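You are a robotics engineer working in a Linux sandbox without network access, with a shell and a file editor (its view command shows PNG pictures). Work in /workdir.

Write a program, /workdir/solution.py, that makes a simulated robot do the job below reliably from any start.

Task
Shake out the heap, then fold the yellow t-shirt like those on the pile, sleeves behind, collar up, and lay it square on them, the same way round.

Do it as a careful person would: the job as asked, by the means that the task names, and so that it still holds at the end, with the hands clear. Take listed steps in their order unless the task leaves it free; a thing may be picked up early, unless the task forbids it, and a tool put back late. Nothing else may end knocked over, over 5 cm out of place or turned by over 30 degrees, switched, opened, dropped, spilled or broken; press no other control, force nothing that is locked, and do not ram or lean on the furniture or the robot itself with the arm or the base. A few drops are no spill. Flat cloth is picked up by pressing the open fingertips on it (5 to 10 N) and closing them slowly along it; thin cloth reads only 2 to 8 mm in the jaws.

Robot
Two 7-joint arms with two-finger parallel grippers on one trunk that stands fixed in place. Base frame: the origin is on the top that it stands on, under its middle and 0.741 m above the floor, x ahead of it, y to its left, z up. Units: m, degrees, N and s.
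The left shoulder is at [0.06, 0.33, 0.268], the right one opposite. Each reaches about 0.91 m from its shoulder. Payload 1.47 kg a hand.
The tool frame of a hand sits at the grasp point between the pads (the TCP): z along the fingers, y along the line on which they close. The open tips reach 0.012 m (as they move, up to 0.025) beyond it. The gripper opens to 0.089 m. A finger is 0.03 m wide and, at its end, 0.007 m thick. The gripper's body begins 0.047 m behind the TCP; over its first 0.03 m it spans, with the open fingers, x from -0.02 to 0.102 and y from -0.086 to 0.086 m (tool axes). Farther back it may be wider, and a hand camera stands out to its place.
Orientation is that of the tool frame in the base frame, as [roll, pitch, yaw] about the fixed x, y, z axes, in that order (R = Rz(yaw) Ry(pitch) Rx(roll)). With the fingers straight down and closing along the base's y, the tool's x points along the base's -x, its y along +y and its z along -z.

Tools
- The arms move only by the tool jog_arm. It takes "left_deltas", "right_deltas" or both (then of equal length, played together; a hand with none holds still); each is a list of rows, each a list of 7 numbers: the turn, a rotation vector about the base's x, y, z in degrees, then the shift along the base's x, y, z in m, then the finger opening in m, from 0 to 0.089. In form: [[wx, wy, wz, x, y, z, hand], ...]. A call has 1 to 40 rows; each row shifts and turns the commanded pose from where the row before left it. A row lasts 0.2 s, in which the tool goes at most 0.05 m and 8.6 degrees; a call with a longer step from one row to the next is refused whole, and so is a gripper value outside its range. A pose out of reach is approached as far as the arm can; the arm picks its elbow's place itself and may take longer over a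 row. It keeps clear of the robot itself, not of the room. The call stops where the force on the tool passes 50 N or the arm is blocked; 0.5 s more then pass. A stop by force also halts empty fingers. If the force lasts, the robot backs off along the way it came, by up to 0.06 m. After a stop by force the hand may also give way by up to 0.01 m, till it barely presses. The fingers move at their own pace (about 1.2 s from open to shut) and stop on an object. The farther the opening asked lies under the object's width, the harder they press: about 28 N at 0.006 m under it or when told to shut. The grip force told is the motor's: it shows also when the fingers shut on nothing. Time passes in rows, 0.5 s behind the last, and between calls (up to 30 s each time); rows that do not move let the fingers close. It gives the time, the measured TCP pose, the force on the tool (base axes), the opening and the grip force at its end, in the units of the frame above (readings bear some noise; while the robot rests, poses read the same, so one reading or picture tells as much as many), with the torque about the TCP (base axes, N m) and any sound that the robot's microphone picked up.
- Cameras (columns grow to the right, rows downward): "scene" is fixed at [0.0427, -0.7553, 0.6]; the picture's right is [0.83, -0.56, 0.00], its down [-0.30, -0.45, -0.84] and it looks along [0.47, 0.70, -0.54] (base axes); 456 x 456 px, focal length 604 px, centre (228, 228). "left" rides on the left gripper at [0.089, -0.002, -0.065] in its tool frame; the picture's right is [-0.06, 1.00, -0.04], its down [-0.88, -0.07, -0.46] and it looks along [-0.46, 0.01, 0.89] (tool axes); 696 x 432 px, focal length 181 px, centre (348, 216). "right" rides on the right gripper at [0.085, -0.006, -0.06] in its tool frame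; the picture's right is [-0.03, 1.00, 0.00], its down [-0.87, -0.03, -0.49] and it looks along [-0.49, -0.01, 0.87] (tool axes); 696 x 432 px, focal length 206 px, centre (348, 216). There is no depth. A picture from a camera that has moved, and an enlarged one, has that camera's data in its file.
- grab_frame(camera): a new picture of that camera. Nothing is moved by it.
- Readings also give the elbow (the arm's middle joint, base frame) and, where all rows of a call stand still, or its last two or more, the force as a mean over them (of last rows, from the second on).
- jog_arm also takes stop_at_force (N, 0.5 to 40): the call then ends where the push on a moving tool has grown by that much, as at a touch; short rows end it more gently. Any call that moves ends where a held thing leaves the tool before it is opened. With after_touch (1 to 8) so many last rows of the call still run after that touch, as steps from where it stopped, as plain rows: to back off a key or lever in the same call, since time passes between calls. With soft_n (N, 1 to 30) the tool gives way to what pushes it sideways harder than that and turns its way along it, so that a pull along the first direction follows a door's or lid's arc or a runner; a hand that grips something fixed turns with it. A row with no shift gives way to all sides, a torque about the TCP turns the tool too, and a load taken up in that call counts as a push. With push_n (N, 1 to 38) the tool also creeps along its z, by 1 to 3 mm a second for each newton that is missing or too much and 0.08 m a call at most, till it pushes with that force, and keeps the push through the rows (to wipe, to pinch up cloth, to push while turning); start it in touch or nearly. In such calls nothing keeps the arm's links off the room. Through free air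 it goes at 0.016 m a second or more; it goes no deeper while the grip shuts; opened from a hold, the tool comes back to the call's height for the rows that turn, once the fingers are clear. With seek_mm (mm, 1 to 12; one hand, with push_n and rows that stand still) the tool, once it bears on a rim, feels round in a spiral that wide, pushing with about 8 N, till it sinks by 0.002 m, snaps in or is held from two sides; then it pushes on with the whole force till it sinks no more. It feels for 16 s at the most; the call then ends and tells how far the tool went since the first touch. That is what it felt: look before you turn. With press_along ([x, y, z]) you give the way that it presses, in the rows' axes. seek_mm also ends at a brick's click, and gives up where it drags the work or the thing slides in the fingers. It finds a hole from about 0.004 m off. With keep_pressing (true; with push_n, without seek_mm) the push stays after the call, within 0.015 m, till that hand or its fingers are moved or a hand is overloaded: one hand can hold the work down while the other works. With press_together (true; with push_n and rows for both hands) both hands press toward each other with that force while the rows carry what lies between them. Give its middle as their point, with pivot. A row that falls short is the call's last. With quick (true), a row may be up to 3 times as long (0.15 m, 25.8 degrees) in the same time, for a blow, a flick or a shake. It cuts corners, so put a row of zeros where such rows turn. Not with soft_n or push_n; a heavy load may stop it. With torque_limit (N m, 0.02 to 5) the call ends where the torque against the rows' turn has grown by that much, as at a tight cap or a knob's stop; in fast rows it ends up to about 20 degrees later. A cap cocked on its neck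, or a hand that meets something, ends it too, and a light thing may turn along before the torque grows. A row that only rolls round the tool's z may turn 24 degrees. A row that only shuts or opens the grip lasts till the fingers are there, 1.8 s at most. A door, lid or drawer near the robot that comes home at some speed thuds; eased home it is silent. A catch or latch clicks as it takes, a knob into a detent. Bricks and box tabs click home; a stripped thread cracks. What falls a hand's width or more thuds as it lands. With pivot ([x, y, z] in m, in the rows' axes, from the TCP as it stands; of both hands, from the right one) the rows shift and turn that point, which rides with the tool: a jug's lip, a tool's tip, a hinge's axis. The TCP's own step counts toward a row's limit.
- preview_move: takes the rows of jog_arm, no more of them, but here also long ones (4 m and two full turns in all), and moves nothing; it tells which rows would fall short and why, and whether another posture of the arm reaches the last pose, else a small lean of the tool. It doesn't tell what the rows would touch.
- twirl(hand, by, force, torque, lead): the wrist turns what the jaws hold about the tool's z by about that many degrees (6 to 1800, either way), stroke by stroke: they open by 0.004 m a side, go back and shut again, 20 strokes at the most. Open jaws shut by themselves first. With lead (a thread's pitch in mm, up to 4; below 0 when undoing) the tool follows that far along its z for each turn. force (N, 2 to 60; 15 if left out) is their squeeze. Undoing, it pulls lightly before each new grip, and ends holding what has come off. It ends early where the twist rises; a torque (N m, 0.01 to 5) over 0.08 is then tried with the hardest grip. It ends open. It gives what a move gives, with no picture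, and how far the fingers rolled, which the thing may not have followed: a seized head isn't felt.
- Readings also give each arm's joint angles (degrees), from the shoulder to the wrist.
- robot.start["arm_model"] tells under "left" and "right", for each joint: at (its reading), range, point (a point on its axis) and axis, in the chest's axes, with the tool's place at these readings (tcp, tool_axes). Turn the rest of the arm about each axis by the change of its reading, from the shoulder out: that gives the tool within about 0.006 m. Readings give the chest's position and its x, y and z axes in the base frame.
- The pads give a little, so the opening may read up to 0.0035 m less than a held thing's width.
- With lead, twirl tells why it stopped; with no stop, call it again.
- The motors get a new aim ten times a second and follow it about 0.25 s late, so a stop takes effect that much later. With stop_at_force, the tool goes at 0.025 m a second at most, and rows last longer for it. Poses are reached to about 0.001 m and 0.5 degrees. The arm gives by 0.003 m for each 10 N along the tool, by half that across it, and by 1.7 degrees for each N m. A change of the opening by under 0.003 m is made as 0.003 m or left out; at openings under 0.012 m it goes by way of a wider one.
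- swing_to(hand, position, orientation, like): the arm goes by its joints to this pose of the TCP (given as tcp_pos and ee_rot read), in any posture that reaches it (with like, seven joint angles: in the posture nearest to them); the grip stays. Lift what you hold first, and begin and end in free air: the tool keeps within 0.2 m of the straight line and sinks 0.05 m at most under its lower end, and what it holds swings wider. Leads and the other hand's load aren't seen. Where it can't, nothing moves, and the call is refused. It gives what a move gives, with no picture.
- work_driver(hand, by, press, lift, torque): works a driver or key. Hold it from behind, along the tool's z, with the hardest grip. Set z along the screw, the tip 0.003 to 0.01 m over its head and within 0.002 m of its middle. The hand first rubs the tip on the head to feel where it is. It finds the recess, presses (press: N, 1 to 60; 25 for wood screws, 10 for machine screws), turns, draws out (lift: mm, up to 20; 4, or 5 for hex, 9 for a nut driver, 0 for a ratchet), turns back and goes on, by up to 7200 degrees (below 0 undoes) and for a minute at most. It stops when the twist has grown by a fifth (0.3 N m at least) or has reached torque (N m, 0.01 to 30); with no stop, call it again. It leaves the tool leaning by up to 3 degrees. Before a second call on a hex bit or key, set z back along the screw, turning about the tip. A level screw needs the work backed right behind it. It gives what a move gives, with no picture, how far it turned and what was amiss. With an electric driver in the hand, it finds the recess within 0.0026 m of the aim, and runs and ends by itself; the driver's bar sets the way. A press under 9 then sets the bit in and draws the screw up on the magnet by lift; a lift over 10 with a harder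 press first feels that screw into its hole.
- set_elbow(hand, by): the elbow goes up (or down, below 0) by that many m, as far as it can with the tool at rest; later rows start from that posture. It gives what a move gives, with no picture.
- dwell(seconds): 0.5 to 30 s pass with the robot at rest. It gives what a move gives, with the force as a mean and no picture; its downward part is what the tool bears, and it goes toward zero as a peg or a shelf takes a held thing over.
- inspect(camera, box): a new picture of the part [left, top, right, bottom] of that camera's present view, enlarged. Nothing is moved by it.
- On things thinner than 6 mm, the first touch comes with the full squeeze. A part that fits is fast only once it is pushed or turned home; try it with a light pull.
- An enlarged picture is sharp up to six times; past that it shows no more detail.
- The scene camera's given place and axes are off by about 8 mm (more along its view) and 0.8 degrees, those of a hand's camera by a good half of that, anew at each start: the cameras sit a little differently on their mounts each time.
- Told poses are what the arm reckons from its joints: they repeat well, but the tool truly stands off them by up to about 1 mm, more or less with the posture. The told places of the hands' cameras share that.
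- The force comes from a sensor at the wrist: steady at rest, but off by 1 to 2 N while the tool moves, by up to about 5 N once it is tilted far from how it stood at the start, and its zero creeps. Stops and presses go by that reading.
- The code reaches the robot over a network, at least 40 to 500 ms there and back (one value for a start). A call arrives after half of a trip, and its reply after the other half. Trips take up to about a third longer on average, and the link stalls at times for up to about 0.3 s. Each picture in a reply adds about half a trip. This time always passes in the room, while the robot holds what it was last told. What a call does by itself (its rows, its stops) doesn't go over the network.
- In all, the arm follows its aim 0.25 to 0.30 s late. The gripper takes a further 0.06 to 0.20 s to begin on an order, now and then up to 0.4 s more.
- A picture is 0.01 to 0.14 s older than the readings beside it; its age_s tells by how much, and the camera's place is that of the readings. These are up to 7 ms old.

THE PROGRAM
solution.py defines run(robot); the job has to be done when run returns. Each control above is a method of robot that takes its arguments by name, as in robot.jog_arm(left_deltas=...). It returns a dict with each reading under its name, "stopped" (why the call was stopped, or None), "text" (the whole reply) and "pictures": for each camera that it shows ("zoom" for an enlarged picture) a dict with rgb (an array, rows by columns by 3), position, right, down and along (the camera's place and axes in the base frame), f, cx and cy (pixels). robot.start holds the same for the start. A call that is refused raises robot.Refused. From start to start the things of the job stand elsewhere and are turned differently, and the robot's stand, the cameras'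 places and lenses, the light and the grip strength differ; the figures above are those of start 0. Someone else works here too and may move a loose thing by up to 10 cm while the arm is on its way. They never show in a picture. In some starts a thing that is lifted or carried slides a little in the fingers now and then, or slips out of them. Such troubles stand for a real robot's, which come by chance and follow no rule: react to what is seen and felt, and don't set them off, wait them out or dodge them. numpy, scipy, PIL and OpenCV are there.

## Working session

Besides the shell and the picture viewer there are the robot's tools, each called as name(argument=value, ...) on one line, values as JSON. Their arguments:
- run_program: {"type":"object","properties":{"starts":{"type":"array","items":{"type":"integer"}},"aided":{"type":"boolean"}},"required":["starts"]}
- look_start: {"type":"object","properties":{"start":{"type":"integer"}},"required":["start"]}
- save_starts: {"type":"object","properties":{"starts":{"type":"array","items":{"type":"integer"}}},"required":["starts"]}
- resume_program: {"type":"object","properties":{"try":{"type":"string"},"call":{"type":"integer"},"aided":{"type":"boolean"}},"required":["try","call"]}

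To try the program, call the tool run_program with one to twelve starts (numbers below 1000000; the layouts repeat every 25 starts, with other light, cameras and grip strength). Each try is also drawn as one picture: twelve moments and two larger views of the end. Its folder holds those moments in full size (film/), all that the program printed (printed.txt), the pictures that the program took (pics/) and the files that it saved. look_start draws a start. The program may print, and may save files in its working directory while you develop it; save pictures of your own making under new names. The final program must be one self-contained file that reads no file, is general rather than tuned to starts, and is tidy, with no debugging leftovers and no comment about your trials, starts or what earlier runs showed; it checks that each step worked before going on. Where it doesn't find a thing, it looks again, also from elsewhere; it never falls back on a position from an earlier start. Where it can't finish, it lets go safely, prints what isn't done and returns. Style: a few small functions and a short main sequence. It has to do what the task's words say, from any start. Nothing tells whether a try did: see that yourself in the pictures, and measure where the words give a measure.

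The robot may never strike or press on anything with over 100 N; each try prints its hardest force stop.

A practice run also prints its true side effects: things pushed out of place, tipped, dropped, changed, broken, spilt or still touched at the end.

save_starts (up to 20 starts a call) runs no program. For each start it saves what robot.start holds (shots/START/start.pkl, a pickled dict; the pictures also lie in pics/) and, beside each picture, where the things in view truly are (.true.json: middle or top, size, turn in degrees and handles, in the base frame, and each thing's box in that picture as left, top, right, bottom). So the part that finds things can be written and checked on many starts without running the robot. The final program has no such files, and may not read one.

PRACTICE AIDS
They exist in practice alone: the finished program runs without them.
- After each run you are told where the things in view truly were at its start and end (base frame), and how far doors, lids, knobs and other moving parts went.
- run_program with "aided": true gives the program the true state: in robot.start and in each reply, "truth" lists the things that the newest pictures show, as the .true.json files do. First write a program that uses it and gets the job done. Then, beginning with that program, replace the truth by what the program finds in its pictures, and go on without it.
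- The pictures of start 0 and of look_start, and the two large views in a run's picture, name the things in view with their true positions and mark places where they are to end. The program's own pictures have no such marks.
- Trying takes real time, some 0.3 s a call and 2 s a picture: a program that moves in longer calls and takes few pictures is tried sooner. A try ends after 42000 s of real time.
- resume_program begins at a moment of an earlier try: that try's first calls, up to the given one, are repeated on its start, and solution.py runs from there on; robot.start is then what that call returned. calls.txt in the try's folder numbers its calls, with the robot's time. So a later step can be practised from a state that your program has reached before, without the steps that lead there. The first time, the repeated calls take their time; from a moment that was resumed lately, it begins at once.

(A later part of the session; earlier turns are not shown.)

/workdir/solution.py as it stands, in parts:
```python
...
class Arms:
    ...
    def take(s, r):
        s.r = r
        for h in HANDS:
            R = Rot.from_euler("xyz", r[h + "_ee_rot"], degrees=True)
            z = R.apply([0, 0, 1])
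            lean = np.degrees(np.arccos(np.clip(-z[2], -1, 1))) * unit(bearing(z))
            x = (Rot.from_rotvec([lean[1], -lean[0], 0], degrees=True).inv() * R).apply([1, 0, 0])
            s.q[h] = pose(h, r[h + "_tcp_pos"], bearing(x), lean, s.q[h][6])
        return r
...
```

```bash
cd /workdir
cat > dev/core.py <<'E'
"""Shake out a heaped t-shirt, fold it like those on the pile and lay it on them."""
import cv2
import numpy as np
from scipy import ndimage, optimize
from scipy.spatial.transform import Rotation

HANDS = ("left", "right")
BASE = {"left": np.array([0.06, 0.33]), "right": np.array([0.06, -0.33])}
SHOULDER_Z, UPPER_ARM, FOREARM = 0.268, 0.298, 0.351
TOOL, WRIST_OFFSET, TIP = 0.271, 0.076, 0.024   # wrist to fingertips, wrist to tool axis, TCP to fingertips
WRIST_RANGE = (0.145, 0.63)                     # usable distance of the wrist from the shoulder
OPEN = 0.089


class Failed(Exception):
    """A step that cannot be done."""


# ---------------------------------------------------------------- geometry

def wrap(angle):
    return (angle + 180) % 360 - 180


def bearing(v):
    v = np.asarray(v)
    return np.degrees(np.arctan2(v[..., 1], v[..., 0]))


def unit(angle):
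    return np.stack([np.cos(np.radians(angle)), np.sin(np.radians(angle))], -1)


def norm(v):
    return np.linalg.norm(v, axis=-1)


def at_height(xy, z):
    xy = np.asarray(xy, float)[..., :2]
    return np.concatenate([xy, np.broadcast_to(z, xy.shape[:-1])[..., None]], -1)


def placed(points, frame):
    """Points (along, across[, height]) of one or many frames (x, y, angle), in the base frame."""
    points, frame = np.asarray(points, float), np.asarray(frame, float)
    frame = frame.reshape(frame.shape[:-1] + (1,) * (points.ndim - 1) + (3,))
    xy = frame[..., :2] + points[..., :1] * unit(frame[..., 2]) + points[..., 1:2] * unit(frame[..., 2] + 90)
    return at_height(xy, points[..., 2]) if points.shape[-1] == 3 else xy


def local(points, frame):
    return (np.asarray(points)[..., :2] - frame[:2]) @ np.stack([unit(frame[2]), unit(frame[2] + 90)], 1)


# ---------------------------------------------------------------- what the arms can reach

def azimuth(hand, tip):
    return bearing(np.asarray(tip)[..., :2] - BASE[hand])


def lean_for(hand, tip):
    """The least outward (or, below 0, inward) lean of the fingers with which the arm reaches a point."""
    out, up = norm(tip[..., :2] - BASE[hand]), tip[..., 2] - SHOULDER_Z
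    far, link = np.hypot(out, up), np.hypot(TOOL, WRIST_OFFSET)
    straight = np.arctan2(out, -up) - np.arctan2(WRIST_OFFSET, TOOL)
    most, least = (straight - np.arccos(np.clip((far ** 2 + link ** 2 - d ** 2) / (2 * far * link), -1, 1))
                   for d in WRIST_RANGE)
    return np.degrees(np.clip(0, least, most))


BALL_RADII = np.array([0.025, 0.055, 0.05, 0.055, 0.06, 0.055, 0.06, 0.07, 0.08, 0.07, 0.07])


def arm_balls(hand, tip):
    """Centres of balls that cover the arm from fingers to foot, and by how much it falls short."""
    out = norm(tip[..., :2] - BASE[hand])
    lean = lean_for(hand, tip)
    end, back = np.stack([out, tip[..., 2] - SHOULDER_Z], -1), unit(90 + lean)
    wrist = end + TOOL * back - WRIST_OFFSET * unit(lean)
    far = norm(wrist)
    bend = np.arccos(np.clip((far ** 2 + UPPER_ARM ** 2 - FOREARM ** 2) / (2 * far * UPPER_ARM), -1, 1))
    elbow = UPPER_ARM * unit(bearing(wrist) + np.degrees(bend))
    flat = np.stack([end + d * back for d in (0.03, 0.1, 0.18, 0.26)]
                    + [wrist + f * (elbow - wrist) for f in (0, 0.25, 0.5, 0.75, 1)]
                    + [0 * wrist, 0 * wrist - [0, 0.16]], -2)
    xy = BASE[hand] + flat[..., :1] * unit(azimuth(hand, tip))[..., None, :]
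    return at_height(xy, flat[..., 1] + SHOULDER_Z), np.maximum(far - WRIST_RANGE[1], 0)


def room(tips):
    """The least gap between the arms, and to the trunk, with the fingertips at these points; below 0 out of reach."""
    balls = {hand: arm_balls(hand, tip) for hand, tip in tips.items()}
    gaps = [np.where(short > 0.003, -short, (norm(b[..., :2]) - BALL_RADII - 0.04).min(-1))
            for b, short in balls.values()]
    if len(balls) == 2:
        apart = norm(balls["left"][0][..., :, None, :] - balls["right"][0][..., None, :, :])
        gaps.append((apart - BALL_RADII[:, None] - BALL_RADII).min((-1, -2)))
    return np.min(gaps, 0)


def strain(paths, pinch=True):
    """How awkward fingertip paths (..., point, xyz) are for the arms; they cannot be done from about 1 on."""
    cost = (np.maximum(0.06 - room(paths).min(-1), 0) / 0.06) ** 2
    for hand, path in paths.items():
        lean = np.abs(lean_for(hand, path))
        cost = cost + pinch * (lean[..., 0] / 30) ** 2 + (lean[..., -1] / 60) ** 2 + (lean.max(-1) / 150) ** 2
    return cost


def shared_out(paths, pinch=True):
    """Gives one or two paths to the hands that do them best; returns them by hand, and the strain."""
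    options = [dict(zip(hands, paths)) for hands in (HANDS, HANDS[::-1])]
    best = min(options, key=lambda option: strain(option, pinch))
    return best, strain(best, pinch)


def tool_rotation(hand, tip, heading, lean):
    """Fingers down with the camera toward heading, then leant away from the arm's foot."""
    axis = at_height(unit(azimuth(hand, tip) - 90), 0)
    upright = Rotation.from_euler("xz", np.stack([180 + 0 * heading, heading], -1), degrees=True)
    return Rotation.from_rotvec(axis * np.asarray(lean)[..., None], degrees=True) * upright


# ---------------------------------------------------------------- moving

class Arms:
    """Moves the hands. A pose is the fingertips' x, y, z, the camera's heading, and a lean beyond the needed one."""

    def __init__(self, robot):
        self.robot, self.reading = robot, robot.start
        self.opening = dict.fromkeys(HANDS, OPEN)

    def tcp(self, hand):
        return (np.array(self.reading[hand + "_tcp_pos"]),
                Rotation.from_euler("xyz", self.reading[hand + "_ee_rot"], degrees=True))

    def pose(self, hand):
        position, rotation = self.tcp(hand)
        along = rotation.apply([0, 0, 1])
        tip = position + TIP * along
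        out = azimuth(hand, tip)
        lean = bearing([-along[2], along[:2] @ unit(out)])
        roll = bearing((tool_rotation(hand, tip, out, lean).inv() * rotation).apply([1, 0, 0]))
        return np.r_[tip, out - roll, lean - lean_for(hand, tip)]

    def jog(self, rows, **options):
        """Plays rows of turns and shifts; tells whether all of them ran."""
        for first in range(0, len(next(iter(rows.values()))), 40):
            deltas = {hand + "_deltas": [[*map(float, row), self.opening[hand]][:7] for row in part[first:first + 40]]
                      for hand, part in rows.items()}
            self.reading = self.robot.jog_arm(**deltas, **options)
            if self.reading["stopped"] or "out of reach" in self.reading["text"]:
                return False
        return True

    def move(self, ways, step=0.04, ease=True, **options):
        """Takes the hands through their poses together, by at most step metres a row."""
        turn = 20 if options.get("quick") else 7.5
        ways = {hand: np.vstack([self.pose(hand), way]) for hand, way in ways.items()}
        last = len(next(iter(ways.values()))) - 1

        def rows_at(times, hand):
            poses = np.stack([np.interp(times, np.arange(last + 1), column) for column in ways[hand].T], -1)
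            tips = poses[:, :3]
            turns = tool_rotation(hand, tips, poses[:, 3], poses[:, 4] + lean_for(hand, tips))
            askew = (self.tcp(hand)[1] * turns[0].inv()).as_rotvec()
            turns = Rotation.from_rotvec(np.maximum(1 - times, 0)[:, None] * askew) * turns
            return np.hstack([(turns[1:] * turns[:-1].inv()).as_rotvec(degrees=True),
                              np.diff(tips - TIP * turns.apply([0, 0, 1]), axis=0)])

        fine = np.linspace(0, last, 60 * last + 1)
        effort = np.max([np.maximum(norm(rows[:, :3]) / turn, norm(rows[:, 3:]) / step)
                         for rows in (rows_at(fine, hand) for hand in ways)], 0)
        effort = np.r_[0, np.cumsum(effort + 1e-9)]
        pace = np.ones(int(np.ceil(effort[-1])))
        if ease:
            pace = np.convolve(pace, [1, 1, 1])
        times = np.interp(np.r_[0, np.cumsum(pace)] / pace.sum() * effort[-1], effort, fine)
        return self.jog({hand: rows_at(times, hand) for hand in ways}, **options)

    def travel(self, goals):
        """Takes empty hands to their poses: up, across by a way that keeps the arms apart, and down."""
        now = {hand: self.pose(hand) for hand in HANDS}
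        goals = {**now, **goals}

        def way(hand, tucked):
            ends = np.array([now[hand], goals[hand]])
            ends[:, 2] = np.maximum(ends[:, 2], 0.16)
            poses = np.linspace(*ends, 9)
            if tucked:
                out = np.interp(np.arange(9), [0, 2, 6, 8], np.repeat(azimuth(hand, ends), 2))
                far = np.interp(np.arange(9), [0, 2, 6, 8], np.insert(norm(ends[:, :2] - BASE[hand]), 1, [0.24, 0.24]))
            else:
                out, far = np.linspace(*azimuth(hand, ends), 9), np.linspace(*norm(ends[:, :2] - BASE[hand]), 9)
            poses[:, :2] = BASE[hand] + far[:, None] * unit(out)
            poses[:, 3] = out + np.linspace(*wrap(ends[:, 3] - azimuth(hand, ends)), 9)
            return np.vstack([poses, np.r_[goals[hand][:3], poses[-1, 3:]]])

        options = [{"left": way("left", a), "right": way("right", b)} for a, b in ((0, 0), (1, 0), (0, 1), (1, 1))]
        best = max(options, key=lambda ways: min(room({h: w[1:-2, :3] for h, w in ways.items()}).min(), 0.06))
        return self.move(best, step=0.1, ease=False, quick=True)

    def shift(self, hands, by, rows=1, **options):
        return self.jog({hand: [np.r_[0, 0, 0, np.divide(by, rows)]] * rows for hand in hands}, **options)

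    def holds(self, hands):
        return all(self.reading[hand + "_width"] > 0.0008 for hand in hands)
E
cat > dev/cam.py <<'E'


# ---------------------------------------------------------------- pictures

def project(picture, points):
    """Columns and rows of base-frame points; far outside the picture for those behind the camera."""
    ray = np.asarray(points, float) - picture["position"]
    depth = np.maximum(ray @ picture["along"], 1e-3)[..., None]
    return np.stack([ray @ picture["right"], ray @ picture["down"]], -1) * picture["f"] / depth + [picture["cx"], picture["cy"]]


def viewing_pose(hand, above, target, height=0.5):
    """A pose near the point above from which the hand's camera sees the target clear of the fingers."""
    out = azimuth(hand, above)
    far = np.clip(norm(above - BASE[hand]) - 0.06, 0.25, 0.52)
    tip = at_height(BASE[hand] + far * unit(out), height)
    ahead = (target - BASE[hand]) @ unit(out) - far - 0.06
    lean = 12 + 0.85 * np.degrees(np.arctan2(ahead, height + 0.11))
    return np.r_[tip, out, max(lean - lean_for(hand, tip), 0)]


def close_up(robot, hand, whole, centre, radius):
    """An enlarged picture of a round patch of the table."""
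    size = np.array(whole["rgb"].shape[1::-1])
    rim = project(whole, at_height(centre + radius * unit(np.arange(0, 360, 20)), 0.0))
    box = size * min(1, (np.ptp(rim, axis=0) / size).max())
    corner = np.clip((rim.min(0) + rim.max(0) - box) / 2, 0, size - box)
    return robot.inspect(camera=hand, box=[int(v) for v in (*corner, *(corner + box))])["pictures"]["zoom"]
E
cat dev/core.py dev/cam.py > solution.py; cat >> solution.py <<'E'
import pickle, os, json
def run(robot):
    A = Arms(robot)
    n = int(os.getcwd().split("start")[-1]) % 25
    heap = np.array([t for t in robot.start["truth"] if "neck" in t][0]["centre"][:2])
    piles = [t for t in robot.start["truth"] if "yaw" in t]
    pile = np.array(piles[0]["centre"][:2] if piles else [0.25, 0.17])
    D = {"truth": robot.start["truth"], "start": robot.start["pictures"]}
    def go(g):
        if not A.travel(g): print([l for l in A.reading["text"].split("\n") if "reach" in l], A.reading["stopped"])
    def shot(name, c=None, r=None, hands=HANDS):
        for h in hands:
            D[name, h] = w = robot.grab_frame(camera=h)["pictures"][h]
            if r: D[name + "z", h] = close_up(robot, h, w, c, r)
    go({"left": viewing_pose("left", np.array([0.42, 0.22]), np.array([0.45, 0.2]), 0.55), "right": viewing_pose("right", np.array([0.45, -0.25]), np.array([0.5, -0.25]), 0.55)})
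    shot("survey", np.array([0.4, -0.1]), 0.36)
    go({"left": viewing_pose("left", pile + [0.03, 0.0], pile, 0.3), "right": viewing_pose("right", pile + [0.1, -0.33], pile, 0.35)})
    shot("pile", pile, 0.2)
    go({"left": viewing_pose("left", heap + [-0.05, 0.35], heap, 0.45), "right": viewing_pose("right", heap, heap, 0.45)})
    shot("heap", heap, 0.22)
    pickle.dump(D, open("d.pkl", "wb"))
E
python3 -c "
exec(open('solution.py').read())
for z in (0,0.1,0.3,0.47,0.55):
    print(z,np.round(lean_for('left',np.array([[0.06+r,0.33,z] for r in np.arange(0.1,0.91,0.05)]))))
"
```

```text
0 [-25. -15.  -4.   0.   0.   0.   0.   0.   0.   0.   0.   0.   0.  10.
  22.  39.  58.]
0.1 [-14.  -5.   0.   0.   0.   0.   0.   0.   0.   0.   0.   0.   1.  11.
  22.  36.  64.]
0.3 [ 0.  0.  0.  0.  0.  0.  0.  0.  0.  0.  0.  4. 13. 22. 32. 44. 63.]
0.47 [ 0.  0.  0.  0.  0.  0.  0.  0.  1.  9. 16. 24. 32. 40. 50. 63. 87.]
0.55 [ 0.  0.  0.  0.  0.  0.  3. 10. 16. 22. 29. 35. 43. 51. 61. 77. 92.]
```

run_program(starts=[200,210,211,212,213,215,217,218,219,221,222,223], aided=true)

```text
start 200: the program ran to its end; ended at 7 s after 15 calls; force stops 0; side effects: none; picture: runs/011_start200/film.png
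truly, at the start (base frame, m): yellow t-shirt middle [0.413, -0.262, 0.031], its own corners (two of the hem, then the upper outer ends) [[0.353, -0.211, 0.0], [0.411, -0.255, 0.0], [0.382, -0.368, 0.0], [0.426, -0.169, 0.0]], the middle of its top edge [0.459, -0.336, 0.004], 20% lying open; folded t-shirt middle [0.213, 0.15, 0.03], turned 113.0 degrees; folded t-shirt middle [0.212, 0.158, 0.009], turned 110.0 degrees
truly, at the end (base frame, m): yellow t-shirt middle [0.413, -0.262, 0.031], its own corners (two of the hem, then the upper outer ends) [[0.353, -0.211, 0.0], [0.411, -0.255, 0.0], [0.382, -0.368, 0.0], [0.426, -0.169, 0.0]], the middle of its top edge [0.459, -0.336, 0.004], 20% lying open

start 210: the program ran to its end; ended at 10 s after 15 calls; force stops 0; side effects: none; picture: runs/011_start210/film.png
truly, at the start (base frame, m): yellow t-shirt middle [0.53, -0.305, 0.03], its own corners (two of the hem, then the upper outer ends) [[0.465, -0.259, -0.001], [0.527, -0.298, -0.001], [0.506, -0.413, -0.001], [0.535, -0.211, -0.001]], the middle of its top edge [0.58, -0.376, 0.003], 21% lying open; folded t-shirt middle [0.276, 0.118, 0.029], turned 117.0 degrees; folded t-shirt middle [0.271, 0.129, 0.008], turned 115.0 degrees
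truly, at the end (base frame, m): yellow t-shirt middle [0.53, -0.305, 0.03], its own corners (two of the hem, then the upper outer ends) [[0.465, -0.259, -0.001], [0.527, -0.298, -0.001], [0.506, -0.413, -0.001], [0.535, -0.211, -0.001]], the middle of its top edge [0.58, -0.376, 0.003], 21% lying open

start 211: the program ran to its end; ended at 7 s after 15 calls; force stops 0; side effects: none; picture: runs/011_start211/film.png
truly, at the start (base frame, m): yellow t-shirt middle [0.522, -0.235, 0.023], its own corners (two of the hem, then the upper outer ends) [[0.468, -0.176, -0.007], [0.52, -0.227, -0.007], [0.477, -0.336, -0.008], [0.546, -0.144, -0.008]], the middle of its top edge [0.557, -0.314, -0.004], 21% lying open; folded t-shirt middle [0.224, 0.203, 0.022], turned 138.0 degrees; folded t-shirt middle [0.218, 0.21, 0.001], turned 135.0 degrees
truly, at the end (base frame, m): yellow t-shirt middle [0.522, -0.235, 0.023], its own corners (two of the hem, then the upper outer ends) [[0.468, -0.176, -0.007], [0.52, -0.227, -0.007], [0.477, -0.336, -0.008], [0.546, -0.144, -0.008]], the middle of its top edge [0.557, -0.314, -0.004], 21% lying open

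start 212: the program ran to its end; ended at 11 s after 15 calls; force stops 0; side effects: none; picture: runs/011_start212/film.png
truly, at the start (base frame, m): yellow t-shirt middle [0.508, -0.228, 0.025], its own corners (two of the hem, then the upper outer ends) [[0.436, -0.196, -0.005], [0.504, -0.222, -0.005], [0.507, -0.338, -0.006], [0.495, -0.134, -0.006]], the middle of its top edge [0.572, -0.286, -0.001], 21% lying open; folded t-shirt middle [0.258, 0.159, 0.025], turned 150.0 degrees; folded t-shirt middle [0.255, 0.159, 0.003], turned 147.0 degrees
truly, at the end (base frame, m): yellow t-shirt middle [0.508, -0.228, 0.025], its own corners (two of the hem, then the upper outer ends) [[0.436, -0.196, -0.005], [0.504, -0.222, -0.005], [0.507, -0.338, -0.006], [0.495, -0.134, -0.006]], the middle of its top edge [0.572, -0.286, -0.001], 21% lying open

start 213: the program ran to its end; ended at 11 s after 15 calls; force stops 0; side effects: none; picture: runs/011_start213/film.png
truly, at the start (base frame, m): yellow t-shirt middle [0.421, -0.149, 0.027], its own corners (two of the hem, then the upper outer ends) [[0.354, -0.107, -0.003], [0.418, -0.142, -0.003], [0.404, -0.258, -0.004], [0.421, -0.055, -0.004]], the middle of its top edge [0.476, -0.216, 0.0], 21% lying open; folded t-shirt middle [0.256, 0.253, 0.026], turned 136.0 degrees; folded t-shirt middle [0.252, 0.255, 0.005], turned 133.0 degrees
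truly, at the end (base frame, m): yellow t-shirt middle [0.421, -0.149, 0.027], its own corners (two of the hem, then the upper outer ends) [[0.354, -0.107, -0.003], [0.418, -0.142, -0.003], [0.404, -0.258, -0.004], [0.421, -0.055, -0.004]], the middle of its top edge [0.476, -0.216, 0.0], 21% lying open; folded t-shirt middle [0.256, 0.253, 0.026], turned 136.0 degrees

start 215: the program ran to its end; ended at 9 s after 15 calls; force stops 0; side effects: none; picture: runs/011_start215/film.png
truly, at the start (base frame, m): yellow t-shirt middle [0.613, -0.244, 0.029], its own corners (two of the hem, then the upper outer ends) [[0.572, -0.177, -0.001], [0.613, -0.237, -0.001], [0.548, -0.334, -0.002], [0.655, -0.16, -0.002]], the middle of its top edge [0.632, -0.329, 0.002], 21% lying open; folded t-shirt middle [0.288, 0.174, 0.028], turned 113.0 degrees; folded t-shirt middle [0.291, 0.181, 0.007], turned 111.0 degrees
truly, at the end (base frame, m): yellow t-shirt middle [0.613, -0.244, 0.029], its own corners (two of the hem, then the upper outer ends) [[0.572, -0.177, -0.001], [0.613, -0.237, -0.001], [0.548, -0.334, -0.002], [0.655, -0.16, -0.002]], the middle of its top edge [0.632, -0.329, 0.002], 21% lying open

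start 217: the program ran to its end; ended at 7 s after 15 calls; force stops 0; side effects: none; picture: runs/011_start217/film.png
truly, at the start (base frame, m): yellow t-shirt middle [0.503, -0.272, 0.022], its own corners (two of the hem, then the upper outer ends) [[0.428, -0.247, -0.008], [0.498, -0.266, -0.008], [0.513, -0.382, -0.009], [0.481, -0.181, -0.009]], the middle of its top edge [0.573, -0.324, -0.005], 20% lying open; folded t-shirt middle [0.314, 0.13, 0.021], turned 130.0 degrees; folded t-shirt middle [0.306, 0.141, 0.0], turned 128.0 degrees
truly, at the end (base frame, m): yellow t-shirt middle [0.503, -0.272, 0.022], its own corners (two of the hem, then the upper outer ends) [[0.428, -0.247, -0.008], [0.498, -0.266, -0.008], [0.513, -0.382, -0.009], [0.481, -0.181, -0.009]], the middle of its top edge [0.573, -0.324, -0.005], 20% lying open

start 218: the program ran to its end; ended at 11 s after 15 calls; force stops 0; side effects: none; picture: runs/011_start218/film.png
truly, at the start (base frame, m): yellow t-shirt middle [0.437, -0.33, 0.027], its own corners (two of the hem, then the upper outer ends) [[0.366, -0.296, -0.004], [0.433, -0.323, -0.004], [0.434, -0.44, -0.004], [0.426, -0.236, -0.004]], the middle of its top edge [0.5, -0.39, 0.0], 20% lying open; folded t-shirt middle [0.226, 0.092, 0.026], turned 133.0 degrees; folded t-shirt middle [0.221, 0.099, 0.005], turned 130.0 degrees
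truly, at the end (base frame, m): yellow t-shirt middle [0.437, -0.33, 0.027], its own corners (two of the hem, then the upper outer ends) [[0.366, -0.296, -0.004], [0.433, -0.323, -0.004], [0.434, -0.44, -0.004], [0.426, -0.236, -0.004]], the middle of its top edge [0.5, -0.39, 0.0], 20% lying open

start 219: the program ran to its end; ended at 9 s after 15 calls; force stops 0; side effects: none; picture: runs/011_start219/film.png
truly, at the start (base frame, m): yellow t-shirt middle [0.529, -0.239, 0.028], its own corners (two of the hem, then the upper outer ends) [[0.495, -0.167, -0.003], [0.53, -0.231, -0.003], [0.455, -0.321, -0.003], [0.58, -0.16, -0.003]], the middle of its top edge [0.539, -0.325, 0.001], 21% lying open; folded t-shirt middle [0.305, 0.181, 0.027], turned 126.0 degrees; folded t-shirt middle [0.297, 0.194, 0.006], turned 123.0 degrees
truly, at the end (base frame, m): yellow t-shirt middle [0.529, -0.239, 0.028], its own corners (two of the hem, then the upper outer ends) [[0.495, -0.167, -0.003], [0.53, -0.231, -0.003], [0.455, -0.321, -0.003], [0.58, -0.16, -0.003]], the middle of its top edge [0.539, -0.325, 0.001], 21% lying open

start 221: the program ran to its end; ended at 11 s after 15 calls; force stops 0; side effects: none; picture: runs/011_start221/film.png
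truly, at the start (base frame, m): yellow t-shirt middle [0.497, -0.346, 0.03], its own corners (two of the hem, then the upper outer ends) [[0.434, -0.298, -0.001], [0.495, -0.339, -0.001], [0.471, -0.453, -0.001], [0.506, -0.252, -0.001]], the middle of its top edge [0.546, -0.418, 0.003], 20% lying open; folded t-shirt middle [0.258, 0.081, 0.029], turned 140.0 degrees; folded t-shirt middle [0.253, 0.087, 0.008], turned 137.0 degrees
truly, at the end (base frame, m): yellow t-shirt middle [0.497, -0.346, 0.03], its own corners (two of the hem, then the upper outer ends) [[0.434, -0.298, -0.001], [0.495, -0.339, -0.001], [0.471, -0.453, -0.001], [0.506, -0.252, -0.001]], the middle of its top edge [0.546, -0.418, 0.003], 20% lying open

start 222: the program ran to its end; ended at 10 s after 15 calls; force stops 0; side effects: none; picture: runs/011_start222/film.png
truly, at the start (base frame, m): yellow t-shirt middle [0.288, -0.361, 0.03], its own corners (two of the hem, then the upper outer ends) [[0.29, -0.281, 0.0], [0.293, -0.354, 0.0], [0.186, -0.403, -0.001], [0.369, -0.311, -0.001]], the middle of its top edge [0.26, -0.443, 0.003], 21% lying open; folded t-shirt middle [0.504, 0.137, 0.029], turned 63.0 degrees; folded t-shirt middle [0.51, 0.138, 0.008], turned 60.0 degrees
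truly, at the end (base frame, m): yellow t-shirt middle [0.288, -0.361, 0.03], its own corners (two of the hem, then the upper outer ends) [[0.29, -0.281, 0.0], [0.293, -0.354, 0.0], [0.186, -0.403, -0.001], [0.369, -0.311, -0.001]], the middle of its top edge [0.26, -0.443, 0.003], 21% lying open

start 223: the program ran to its end; ended at 9 s after 15 calls; force stops 0; side effects: none; picture: runs/011_start223/film.png
truly, at the start (base frame, m): yellow t-shirt middle [0.58, -0.266, 0.026], its own corners (two of the hem, then the upper outer ends) [[0.521, -0.213, -0.004], [0.578, -0.258, -0.004], [0.546, -0.371, -0.005], [0.595, -0.173, -0.005]], the middle of its top edge [0.624, -0.341, -0.001], 20% lying open; folded t-shirt middle [0.337, 0.098, 0.025], turned 140.0 degrees; folded t-shirt middle [0.331, 0.1, 0.004], turned 137.0 degrees
truly, at the end (base frame, m): yellow t-shirt middle [0.58, -0.266, 0.026], its own corners (two of the hem, then the upper outer ends) [[0.521, -0.213, -0.004], [0.578, -0.258, -0.004], [0.546, -0.371, -0.005], [0.595, -0.173, -0.005]], the middle of its top edge [0.624, -0.341, -0.001], 20% lying open
```

run_program(starts=[201,202,203,204,205,206,207,208,209,216,220,224], aided=true)

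```text
start 201: the program ran to its end; ended at 17 s after 15 calls; force stops 0; side effects: none; picture: runs/012_start201/film.png
truly, at the start (base frame, m): yellow t-shirt middle [0.461, -0.301, 0.022], its own corners (two of the hem, then the upper outer ends) [[0.424, -0.231, -0.008], [0.461, -0.293, -0.008], [0.392, -0.387, -0.009], [0.508, -0.219, -0.009]], the middle of its top edge [0.475, -0.387, -0.005], 21% lying open; folded t-shirt middle [0.29, 0.132, 0.021], turned 107.0 degrees; folded t-shirt middle [0.294, 0.138, 0.0], turned 105.0 degrees
truly, at the end (base frame, m): yellow t-shirt middle [0.461, -0.301, 0.022], its own corners (two of the hem, then the upper outer ends) [[0.424, -0.231, -0.008], [0.461, -0.293, -0.008], [0.392, -0.387, -0.009], [0.508, -0.219, -0.009]], the middle of its top edge [0.475, -0.387, -0.005], 21% lying open

start 202: the program ran to its end; ended at 7 s after 15 calls; force stops 0; side effects: none; picture: runs/012_start202/film.png
truly, at the start (base frame, m): yellow t-shirt middle [0.257, -0.275, 0.031], its own corners (two of the hem, then the upper outer ends) [[0.229, -0.201, 0.001], [0.258, -0.268, 0.001], [0.178, -0.352, 0.0], [0.314, -0.2, 0.0]], the middle of its top edge [0.261, -0.362, 0.005], 21% lying open; folded t-shirt middle [0.385, 0.188, 0.031], turned 115.0 degrees; folded t-shirt middle [0.384, 0.2, 0.009], turned 113.0 degrees
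truly, at the end (base frame, m): yellow t-shirt middle [0.257, -0.275, 0.031], its own corners (two of the hem, then the upper outer ends) [[0.229, -0.201, 0.001], [0.258, -0.268, 0.001], [0.178, -0.352, 0.0], [0.314, -0.2, 0.0]], the middle of its top edge [0.261, -0.362, 0.005], 21% lying open

start 203: the program ran to its end; ended at 9 s after 15 calls; force stops 0; side effects: none; picture: runs/012_start203/film.png
truly, at the start (base frame, m): yellow t-shirt middle [0.478, -0.181, 0.03], its own corners (two of the hem, then the upper outer ends) [[0.407, -0.146, 0.0], [0.474, -0.174, 0.0], [0.472, -0.291, -0.001], [0.468, -0.087, -0.001]], the middle of its top edge [0.54, -0.242, 0.004], 21% lying open; folded t-shirt middle [0.224, 0.201, 0.03], turned 112.0 degrees; folded t-shirt middle [0.227, 0.208, 0.008], turned 109.0 degrees
truly, at the end (base frame, m): yellow t-shirt middle [0.478, -0.181, 0.03], its own corners (two of the hem, then the upper outer ends) [[0.407, -0.146, 0.0], [0.474, -0.174, 0.0], [0.472, -0.291, -0.001], [0.468, -0.087, -0.001]], the middle of its top edge [0.54, -0.242, 0.004], 21% lying open

start 204: the program ran to its end; ended at 6 s after 15 calls; force stops 0; side effects: none; picture: runs/012_start204/film.png
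truly, at the start (base frame, m): yellow t-shirt middle [0.39, -0.269, 0.023], its own corners (two of the hem, then the upper outer ends) [[0.331, -0.216, -0.007], [0.388, -0.262, -0.007], [0.354, -0.373, -0.008], [0.407, -0.176, -0.008]], the middle of its top edge [0.432, -0.345, -0.004], 21% lying open; folded t-shirt middle [0.215, 0.068, 0.022], turned 102.0 degrees; folded t-shirt middle [0.219, 0.075, 0.001], turned 100.0 degrees
truly, at the end (base frame, m): yellow t-shirt middle [0.39, -0.269, 0.023], its own corners (two of the hem, then the upper outer ends) [[0.331, -0.216, -0.007], [0.388, -0.262, -0.007], [0.354, -0.373, -0.008], [0.407, -0.176, -0.008]], the middle of its top edge [0.432, -0.345, -0.004], 21% lying open

start 205: the program ran to its end; ended at 9 s after 15 calls; force stops 0; side effects: none; picture: runs/012_start205/film.png
truly, at the start (base frame, m): yellow t-shirt middle [0.397, -0.376, 0.024], its own corners (two of the hem, then the upper outer ends) [[0.338, -0.323, -0.006], [0.395, -0.368, -0.006], [0.362, -0.48, -0.006], [0.413, -0.283, -0.006]], the middle of its top edge [0.441, -0.451, -0.002], 20% lying open; folded t-shirt middle [0.252, 0.111, 0.024], turned 159.0 degrees; folded t-shirt middle [0.243, 0.117, 0.003], turned 157.0 degrees
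truly, at the end (base frame, m): yellow t-shirt middle [0.397, -0.376, 0.024], its own corners (two of the hem, then the upper outer ends) [[0.338, -0.323, -0.006], [0.395, -0.368, -0.006], [0.362, -0.48, -0.006], [0.413, -0.283, -0.006]], the middle of its top edge [0.441, -0.451, -0.002], 20% lying open

start 206: the program ran to its end; ended at 10 s after 15 calls; force stops 0; side effects: none; picture: runs/012_start206/film.png
truly, at the start (base frame, m): yellow t-shirt middle [0.31, -0.425, 0.024], its own corners (two of the hem, then the upper outer ends) [[0.307, -0.346, -0.007], [0.314, -0.418, -0.007], [0.21, -0.472, -0.007], [0.388, -0.371, -0.007]], the middle of its top edge [0.286, -0.508, -0.003], 21% lying open; folded t-shirt middle [0.44, 0.112, 0.023], turned 64.0 degrees; folded t-shirt middle [0.447, 0.114, 0.002], turned 61.0 degrees
truly, at the end (base frame, m): yellow t-shirt middle [0.31, -0.425, 0.024], its own corners (two of the hem, then the upper outer ends) [[0.307, -0.346, -0.007], [0.314, -0.418, -0.007], [0.21, -0.472, -0.007], [0.388, -0.371, -0.007]], the middle of its top edge [0.286, -0.508, -0.003], 21% lying open

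start 207: the program ran to its end; ended at 7 s after 15 calls; force stops 0; side effects: none; picture: runs/012_start207/film.png
truly, at the start (base frame, m): yellow t-shirt middle [0.558, -0.257, 0.025], its own corners (two of the hem, then the upper outer ends) [[0.5, -0.203, -0.005], [0.556, -0.25, -0.005], [0.52, -0.361, -0.005], [0.576, -0.165, -0.005]], the middle of its top edge [0.599, -0.334, -0.001], 21% lying open; folded t-shirt middle [0.323, 0.069, 0.025], turned 153.0 degrees; folded t-shirt middle [0.32, 0.069, 0.004], turned 150.0 degrees
truly, at the end (base frame, m): yellow t-shirt middle [0.558, -0.257, 0.025], its own corners (two of the hem, then the upper outer ends) [[0.5, -0.203, -0.005], [0.556, -0.25, -0.005], [0.52, -0.361, -0.005], [0.576, -0.165, -0.005]], the middle of its top edge [0.599, -0.334, -0.001], 21% lying open

start 208: the program ran to its end; ended at 9 s after 15 calls; force stops 0; side effects: none; picture: runs/012_start208/film.png
truly, at the start (base frame, m): yellow t-shirt middle [0.55, -0.364, 0.025], its own corners (two of the hem, then the upper outer ends) [[0.49, -0.312, -0.005], [0.548, -0.357, -0.005], [0.517, -0.47, -0.006], [0.564, -0.271, -0.006]], the middle of its top edge [0.594, -0.439, -0.002], 21% lying open; folded t-shirt middle [0.277, 0.059, 0.024], turned 112.0 degrees; folded t-shirt middle [0.279, 0.065, 0.003], turned 109.0 degrees
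truly, at the end (base frame, m): yellow t-shirt middle [0.55, -0.364, 0.025], its own corners (two of the hem, then the upper outer ends) [[0.49, -0.312, -0.005], [0.548, -0.357, -0.005], [0.517, -0.47, -0.006], [0.564, -0.271, -0.006]], the middle of its top edge [0.594, -0.439, -0.002], 21% lying open

start 209: the program ran to its end; ended at 11 s after 15 calls; force stops 0; side effects: none; picture: runs/012_start209/film.png
truly, at the start (base frame, m): yellow t-shirt middle [0.579, -0.292, 0.027], its own corners (two of the hem, then the upper outer ends) [[0.532, -0.228, -0.004], [0.578, -0.284, -0.004], [0.523, -0.387, -0.004], [0.614, -0.204, -0.004]], the middle of its top edge [0.605, -0.374, 0.0], 21% lying open; folded t-shirt middle [0.349, 0.189, 0.026], turned 122.0 degrees; folded t-shirt middle [0.343, 0.202, 0.005], turned 119.0 degrees
truly, at the end (base frame, m): yellow t-shirt middle [0.579, -0.292, 0.027], its own corners (two of the hem, then the upper outer ends) [[0.532, -0.228, -0.004], [0.578, -0.284, -0.004], [0.523, -0.387, -0.004], [0.614, -0.204, -0.004]], the middle of its top edge [0.605, -0.374, 0.0], 21% lying open

start 216: the program ran to its end; ended at 9 s after 15 calls; force stops 0; side effects: none; picture: runs/012_start216/film.png
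truly, at the start (base frame, m): yellow t-shirt middle [0.344, -0.306, 0.03], its own corners (two of the hem, then the upper outer ends) [[0.276, -0.265, 0.0], [0.341, -0.299, 0.0], [0.329, -0.415, -0.001], [0.342, -0.212, -0.001]], the middle of its top edge [0.401, -0.372, 0.004], 21% lying open; folded t-shirt middle [0.167, 0.18, 0.03], turned 142.0 degrees
truly, at the end (base frame, m): yellow t-shirt middle [0.344, -0.306, 0.03], its own corners (two of the hem, then the upper outer ends) [[0.276, -0.265, 0.0], [0.341, -0.299, 0.0], [0.329, -0.415, -0.001], [0.342, -0.212, -0.001]], the middle of its top edge [0.401, -0.372, 0.004], 21% lying open

start 220: the program ran to its end; ended at 14 s after 15 calls; force stops 0; side effects: none; picture: runs/012_start220/film.png
truly, at the start (base frame, m): yellow t-shirt middle [0.368, -0.19, 0.027], its own corners (two of the hem, then the upper outer ends) [[0.379, -0.112, -0.004], [0.373, -0.184, -0.004], [0.262, -0.22, -0.004], [0.454, -0.151, -0.004]], the middle of its top edge [0.33, -0.268, 0.0], 20% lying open; folded t-shirt middle [0.483, 0.164, 0.026], turned 85.0 degrees; folded t-shirt middle [0.485, 0.178, 0.005], turned 82.0 degrees
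truly, at the end (base frame, m): yellow t-shirt middle [0.368, -0.19, 0.027], its own corners (two of the hem, then the upper outer ends) [[0.379, -0.112, -0.004], [0.373, -0.184, -0.004], [0.262, -0.22, -0.004], [0.454, -0.151, -0.004]], the middle of its top edge [0.33, -0.268, 0.0], 20% lying open

start 224: the program ran to its end; ended at 15 s after 15 calls; force stops 0; side effects: none; picture: runs/012_start224/film.png
truly, at the start (base frame, m): yellow t-shirt middle [0.521, -0.175, 0.028], its own corners (two of the hem, then the upper outer ends) [[0.447, -0.148, -0.002], [0.517, -0.169, -0.002], [0.528, -0.285, -0.003], [0.502, -0.082, -0.003]], the middle of its top edge [0.589, -0.229, 0.001], 20% lying open; folded t-shirt middle [0.263, 0.234, 0.027], turned 142.0 degrees
truly, at the end (base frame, m): yellow t-shirt middle [0.521, -0.175, 0.028], its own corners (two of the hem, then the upper outer ends) [[0.447, -0.148, -0.002], [0.517, -0.169, -0.002], [0.528, -0.285, -0.003], [0.502, -0.082, -0.003]], the middle of its top edge [0.589, -0.229, 0.001], 20% lying open
```

```bash
cd /workdir; cat > dev/table.py <<'E'


def grid(frame, half, cell):
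    """The base-frame points of a square raster round a frame; rows run across it, columns along it."""
    steps = np.arange(-half, half + cell / 2, cell)
    return placed(np.stack(np.meshgrid(steps, steps), -1), frame)


def from_above(picture, points, height):
    """The picture's colours at the points of a level raster, and where they are not hidden by the fingers."""
    points = at_height(points, height)
    pixels = (project(picture, points) - 0.5).astype(np.float32)
    colours = cv2.remap(picture["rgb"].astype(np.float32), pixels, None, cv2.INTER_LINEAR, borderMode=cv2.BORDER_REPLICATE)
    inside = np.all((pixels >= 0) & (pixels <= np.array(picture["rgb"].shape[1::-1]) - 1), -1)
    return colours, inside


def blur(image, sigma):
    return cv2.GaussianBlur(np.asarray(image, np.float32), (0, 0), sigma)


def find_edges(pictures, height):
    """The table top's edges in view as rows (nx, ny, d), with n.p < d on the table, and the angle of its grain."""
    cell = 0.004
    points = grid([0.2, 0, 0], 0.9, cell)
    spots, slopes, grain = [], [], 0
    for picture in pictures:
        colours, inside = from_above(picture, points, height)
        level = np.log(blur(colours, 1) + 20)
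        dy, dx = np.gradient(level, axis=(0, 1))
        doubled = ((dx + 1j * dy) ** 2).sum(-1)
        strength = np.sqrt(np.abs(doubled)) * ndimage.binary_erosion(inside, iterations=3)
        edge = (strength > 0.06) & (strength > 0.85 * ndimage.maximum_filter(strength, 3))
        spots.append(edge)
        slopes.append(doubled)
    both = spots[0] & ndimage.binary_dilation(spots[1], iterations=5)
    xy, normal = points[both], np.degrees(np.angle(slopes[0][both])) / 2

    def longest(angle):
        offsets = xy[np.abs(wrap(2 * (normal - angle))) < 16] @ unit(angle)
        length = np.convolve(np.histogram(offsets, np.arange(0, 1.2, cell))[0], [1, 1, 1], "same") * cell
        length[:20] = 0
        return length.max(), (length.argmax() + 0.5) * cell

    angle = max(np.arange(0, 90, 0.5), key=lambda a: sum(longest(a + k)[0] ** 2 for k in range(0, 360, 90)))
    return [(angle + k, *longest(angle + k)) for k in range(0, 360, 90)], both
E
cat > dev/t1.py <<'E'
import glob,pickle
for f in ['core','cam','table']: exec(open(f'/workdir/dev/{f}.py').read())
ims=[]
for f in sorted(glob.glob('/workdir/runs/01[12]*/d.pkl'),key=lambda s:s.split('start')[1]):
    D=pickle.load(open(f,'rb')); n=f.split('start')[1][:3]
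    E,both=find_edges([D['survey','right'],D['survey','left']],-0.005)
    print(n,np.round(E,2).tolist())
    P=grid([0.2,0,0],0.9,0.004)
    im,ok=from_above(D['survey','right'],P,-0.005); im=(im*ok[...,None]).astype(np.uint8)
    for a,l,d in E:
        if l>0.4: im[np.abs(P@unit(a)-d)<0.004]=(0,0,255)
    im=cv2.resize(np.ascontiguousarray(im.transpose(1,0,2)[::-1,::-1]),(240,240),interpolation=cv2.INTER_AREA)
    cv2.putText(im,n,(5,15),0,0.5,(255,255,255),1); ims.append(im)
cv2.imwrite('/tmp/a.png',np.vstack([np.hstack(ims[k:k+6]) for k in range(0,24,6)])[...,::-1])
E
python3 dev/t1.py
```

```text
200 [[39.0, 1.43, 0.46], [129.0, 0.14, 0.09], [219.0, 0.4, 0.34], [309.0, 0.81, 0.64]]
201 [[41.0, 1.45, 0.56], [131.0, 0.23, 0.66], [221.0, 0.72, 0.25], [311.0, 0.74, 0.65]]
202 [[84.0, 0.19, 0.9], [174.0, 0.55, 0.19], [264.0, 0.67, 0.41], [354.0, 1.63, 0.61]]
203 [[49.5, 1.36, 0.51], [139.5, 0.08, 0.65], [229.5, 0.59, 0.29], [319.5, 0.6, 0.65]]
204 [[42.5, 1.73, 0.43], [132.5, 0.22, 0.09], [222.5, 0.69, 0.37], [312.5, 0.96, 0.64]]
205 [[43.5, 1.55, 0.47], [133.5, 0.14, 0.65], [223.5, 0.5, 0.33], [313.5, 0.56, 0.65]]
206 [[1.0, 1.28, 0.66], [91.0, 0.68, 0.74], [181.0, 0.4, 0.13], [271.0, 0.54, 0.54]]
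207 [[46.5, 1.22, 0.53], [136.5, 0.2, 0.55], [226.5, 0.65, 0.27], [316.5, 0.08, 0.33]]
208 [[43.0, 1.28, 0.47], [133.0, 0.2, 0.52], [223.0, 0.43, 0.33], [313.0, 0.08, 0.4]]
209 [[39.5, 1.33, 0.59], [129.5, 0.38, 0.52], [219.5, 0.88, 0.22], [309.5, 0.34, 0.77]]
210 [[38.5, 1.5, 0.53], [128.5, 0.22, 0.59], [218.5, 0.57, 0.27], [308.5, 0.76, 0.71]]
211 [[48.5, 1.25, 0.53], [138.5, 0.12, 0.09], [228.5, 0.6, 0.28], [318.5, 0.59, 0.69]]
212 [[44.5, 1.26, 0.5], [134.5, 0.18, 0.11], [224.5, 0.5, 0.29], [314.5, 0.52, 0.69]]
213 [[38.5, 1.64, 0.58], [128.5, 0.22, 0.75], [218.5, 0.52, 0.22], [308.5, 1.13, 0.54]]
215 [[51.5, 1.27, 0.52], [141.5, 0.19, 0.53], [231.5, 0.92, 0.29], [321.5, 0.05, 0.49]]
216 [[47.5, 1.52, 0.47], [137.5, 0.14, 0.09], [227.5, 0.6, 0.33], [317.5, 1.04, 0.61]]
217 [[45.0, 1.36, 0.5], [135.0, 0.14, 0.11], [225.0, 0.66, 0.29], [315.0, 0.32, 0.71]]
218 [[41.5, 1.47, 0.43], [131.5, 0.12, 0.08], [221.5, 0.26, 0.63], [311.5, 0.28, 0.57]]
219 [[42.5, 1.2, 0.56], [132.5, 0.05, 0.59], [222.5, 0.5, 0.23], [312.5, 0.58, 0.69]]
220 [[89.5, 0.33, 0.08], [179.5, 0.34, 0.08], [269.5, 0.44, 0.38], [359.5, 0.44, 0.15]]
221 [[47.5, 1.31, 0.5], [137.5, 0.27, 0.53], [227.5, 0.79, 0.31], [317.5, 0.57, 0.78]]
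222 [[87.0, 0.12, 0.27], [177.0, 0.57, 0.08], [267.0, 0.84, 0.53], [357.0, 0.97, 0.73]]
223 [[45.0, 1.35, 0.53], [135.0, 0.23, 0.58], [225.0, 0.72, 0.28], [315.0, 0.49, 0.74]]
224 [[51.5, 1.74, 0.52], [141.5, 0.25, 0.1], [231.5, 0.71, 0.3], [321.5, 1.08, 0.66]]
```

View /tmp/a.png

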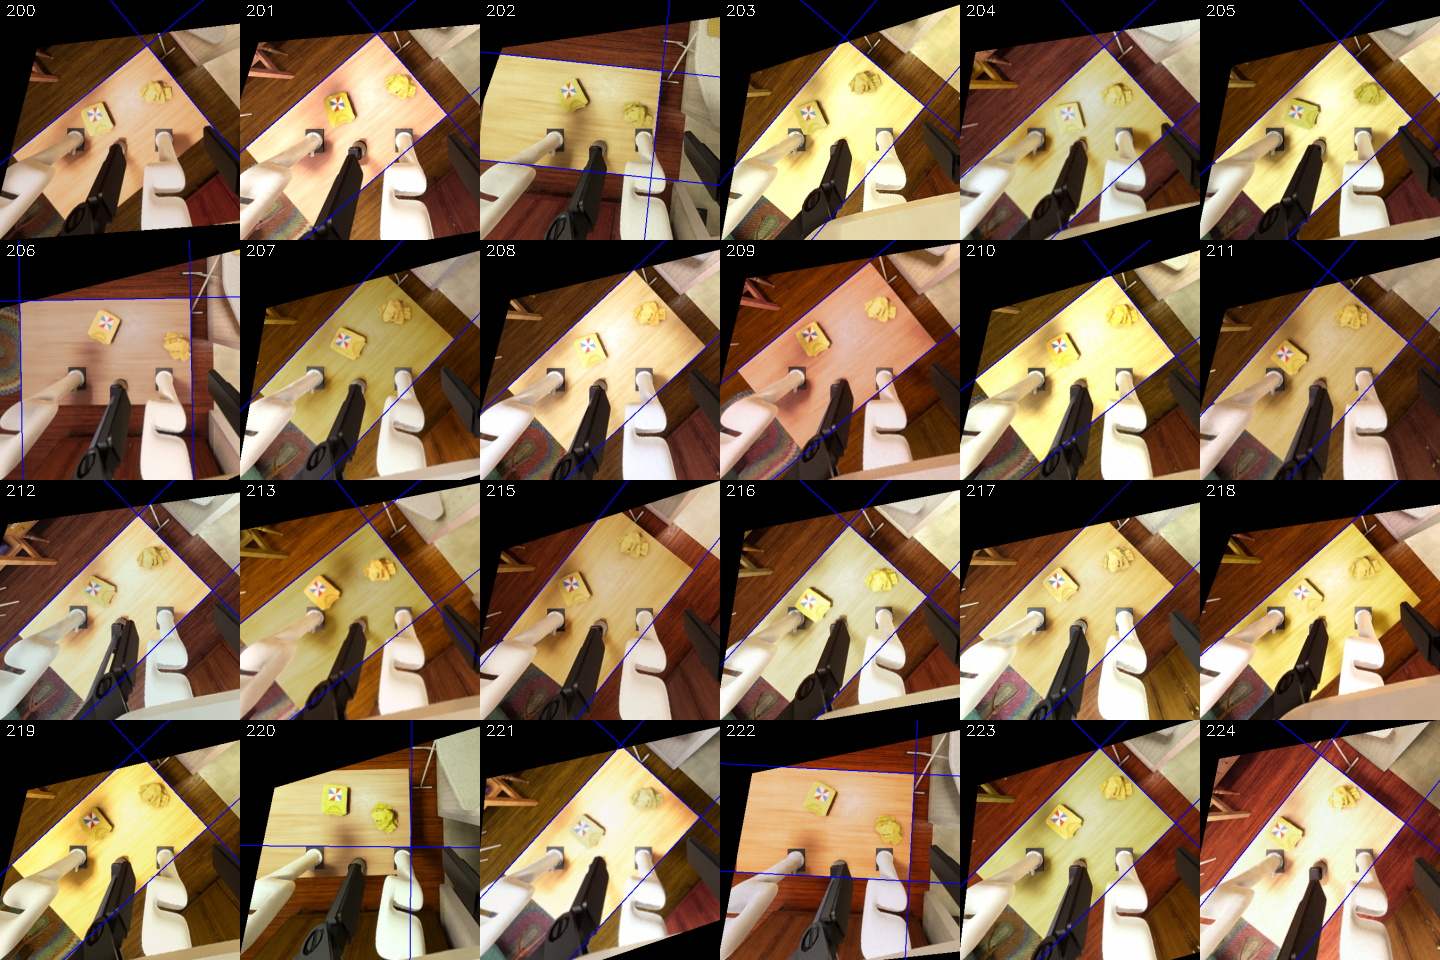

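```bash
cd /workdir; cat > dev/t2.py <<'E'
import glob,pickle
for f in ['core','cam','table']: exec(open(f'/workdir/dev/{f}.py').read())
ims=[]
for f in sorted(glob.glob('/workdir/runs/01[12]*/d.pkl'),key=lambda s:s.split('start')[1])[0:24:6]:
    D=pickle.load(open(f,'rb')); n=f.split('start')[1][:3]
    t=[t for t in D['truth'] if 'yaw' in t][0]
    for h in HANDS:
        P=grid([*t['centre'][:2],t['yaw']+90],0.16,0.0008)
        im,ok=from_above(D['pilez',h],P,t['foot_top_z'][1]); im=(im*ok[...,None]).astype(np.uint8)
        cv2.rectangle(im,(int((0.16-.1145)/.0008),int((.16-.0945)/.0008)),(int((0.16+.1145)/.0008),int((.16+.0945)/.0008)),(0,0,255),1)
        cv2.putText(im,n+h,(5,15),0,0.5,(0,0,0),1); ims.append(im)
cv2.imwrite('/tmp/a.png',np.vstack([np.hstack(ims[k::2]) for k in range(2)])[...,::-1])
E
python3 dev/t2.py
```

```text
(no output)
```

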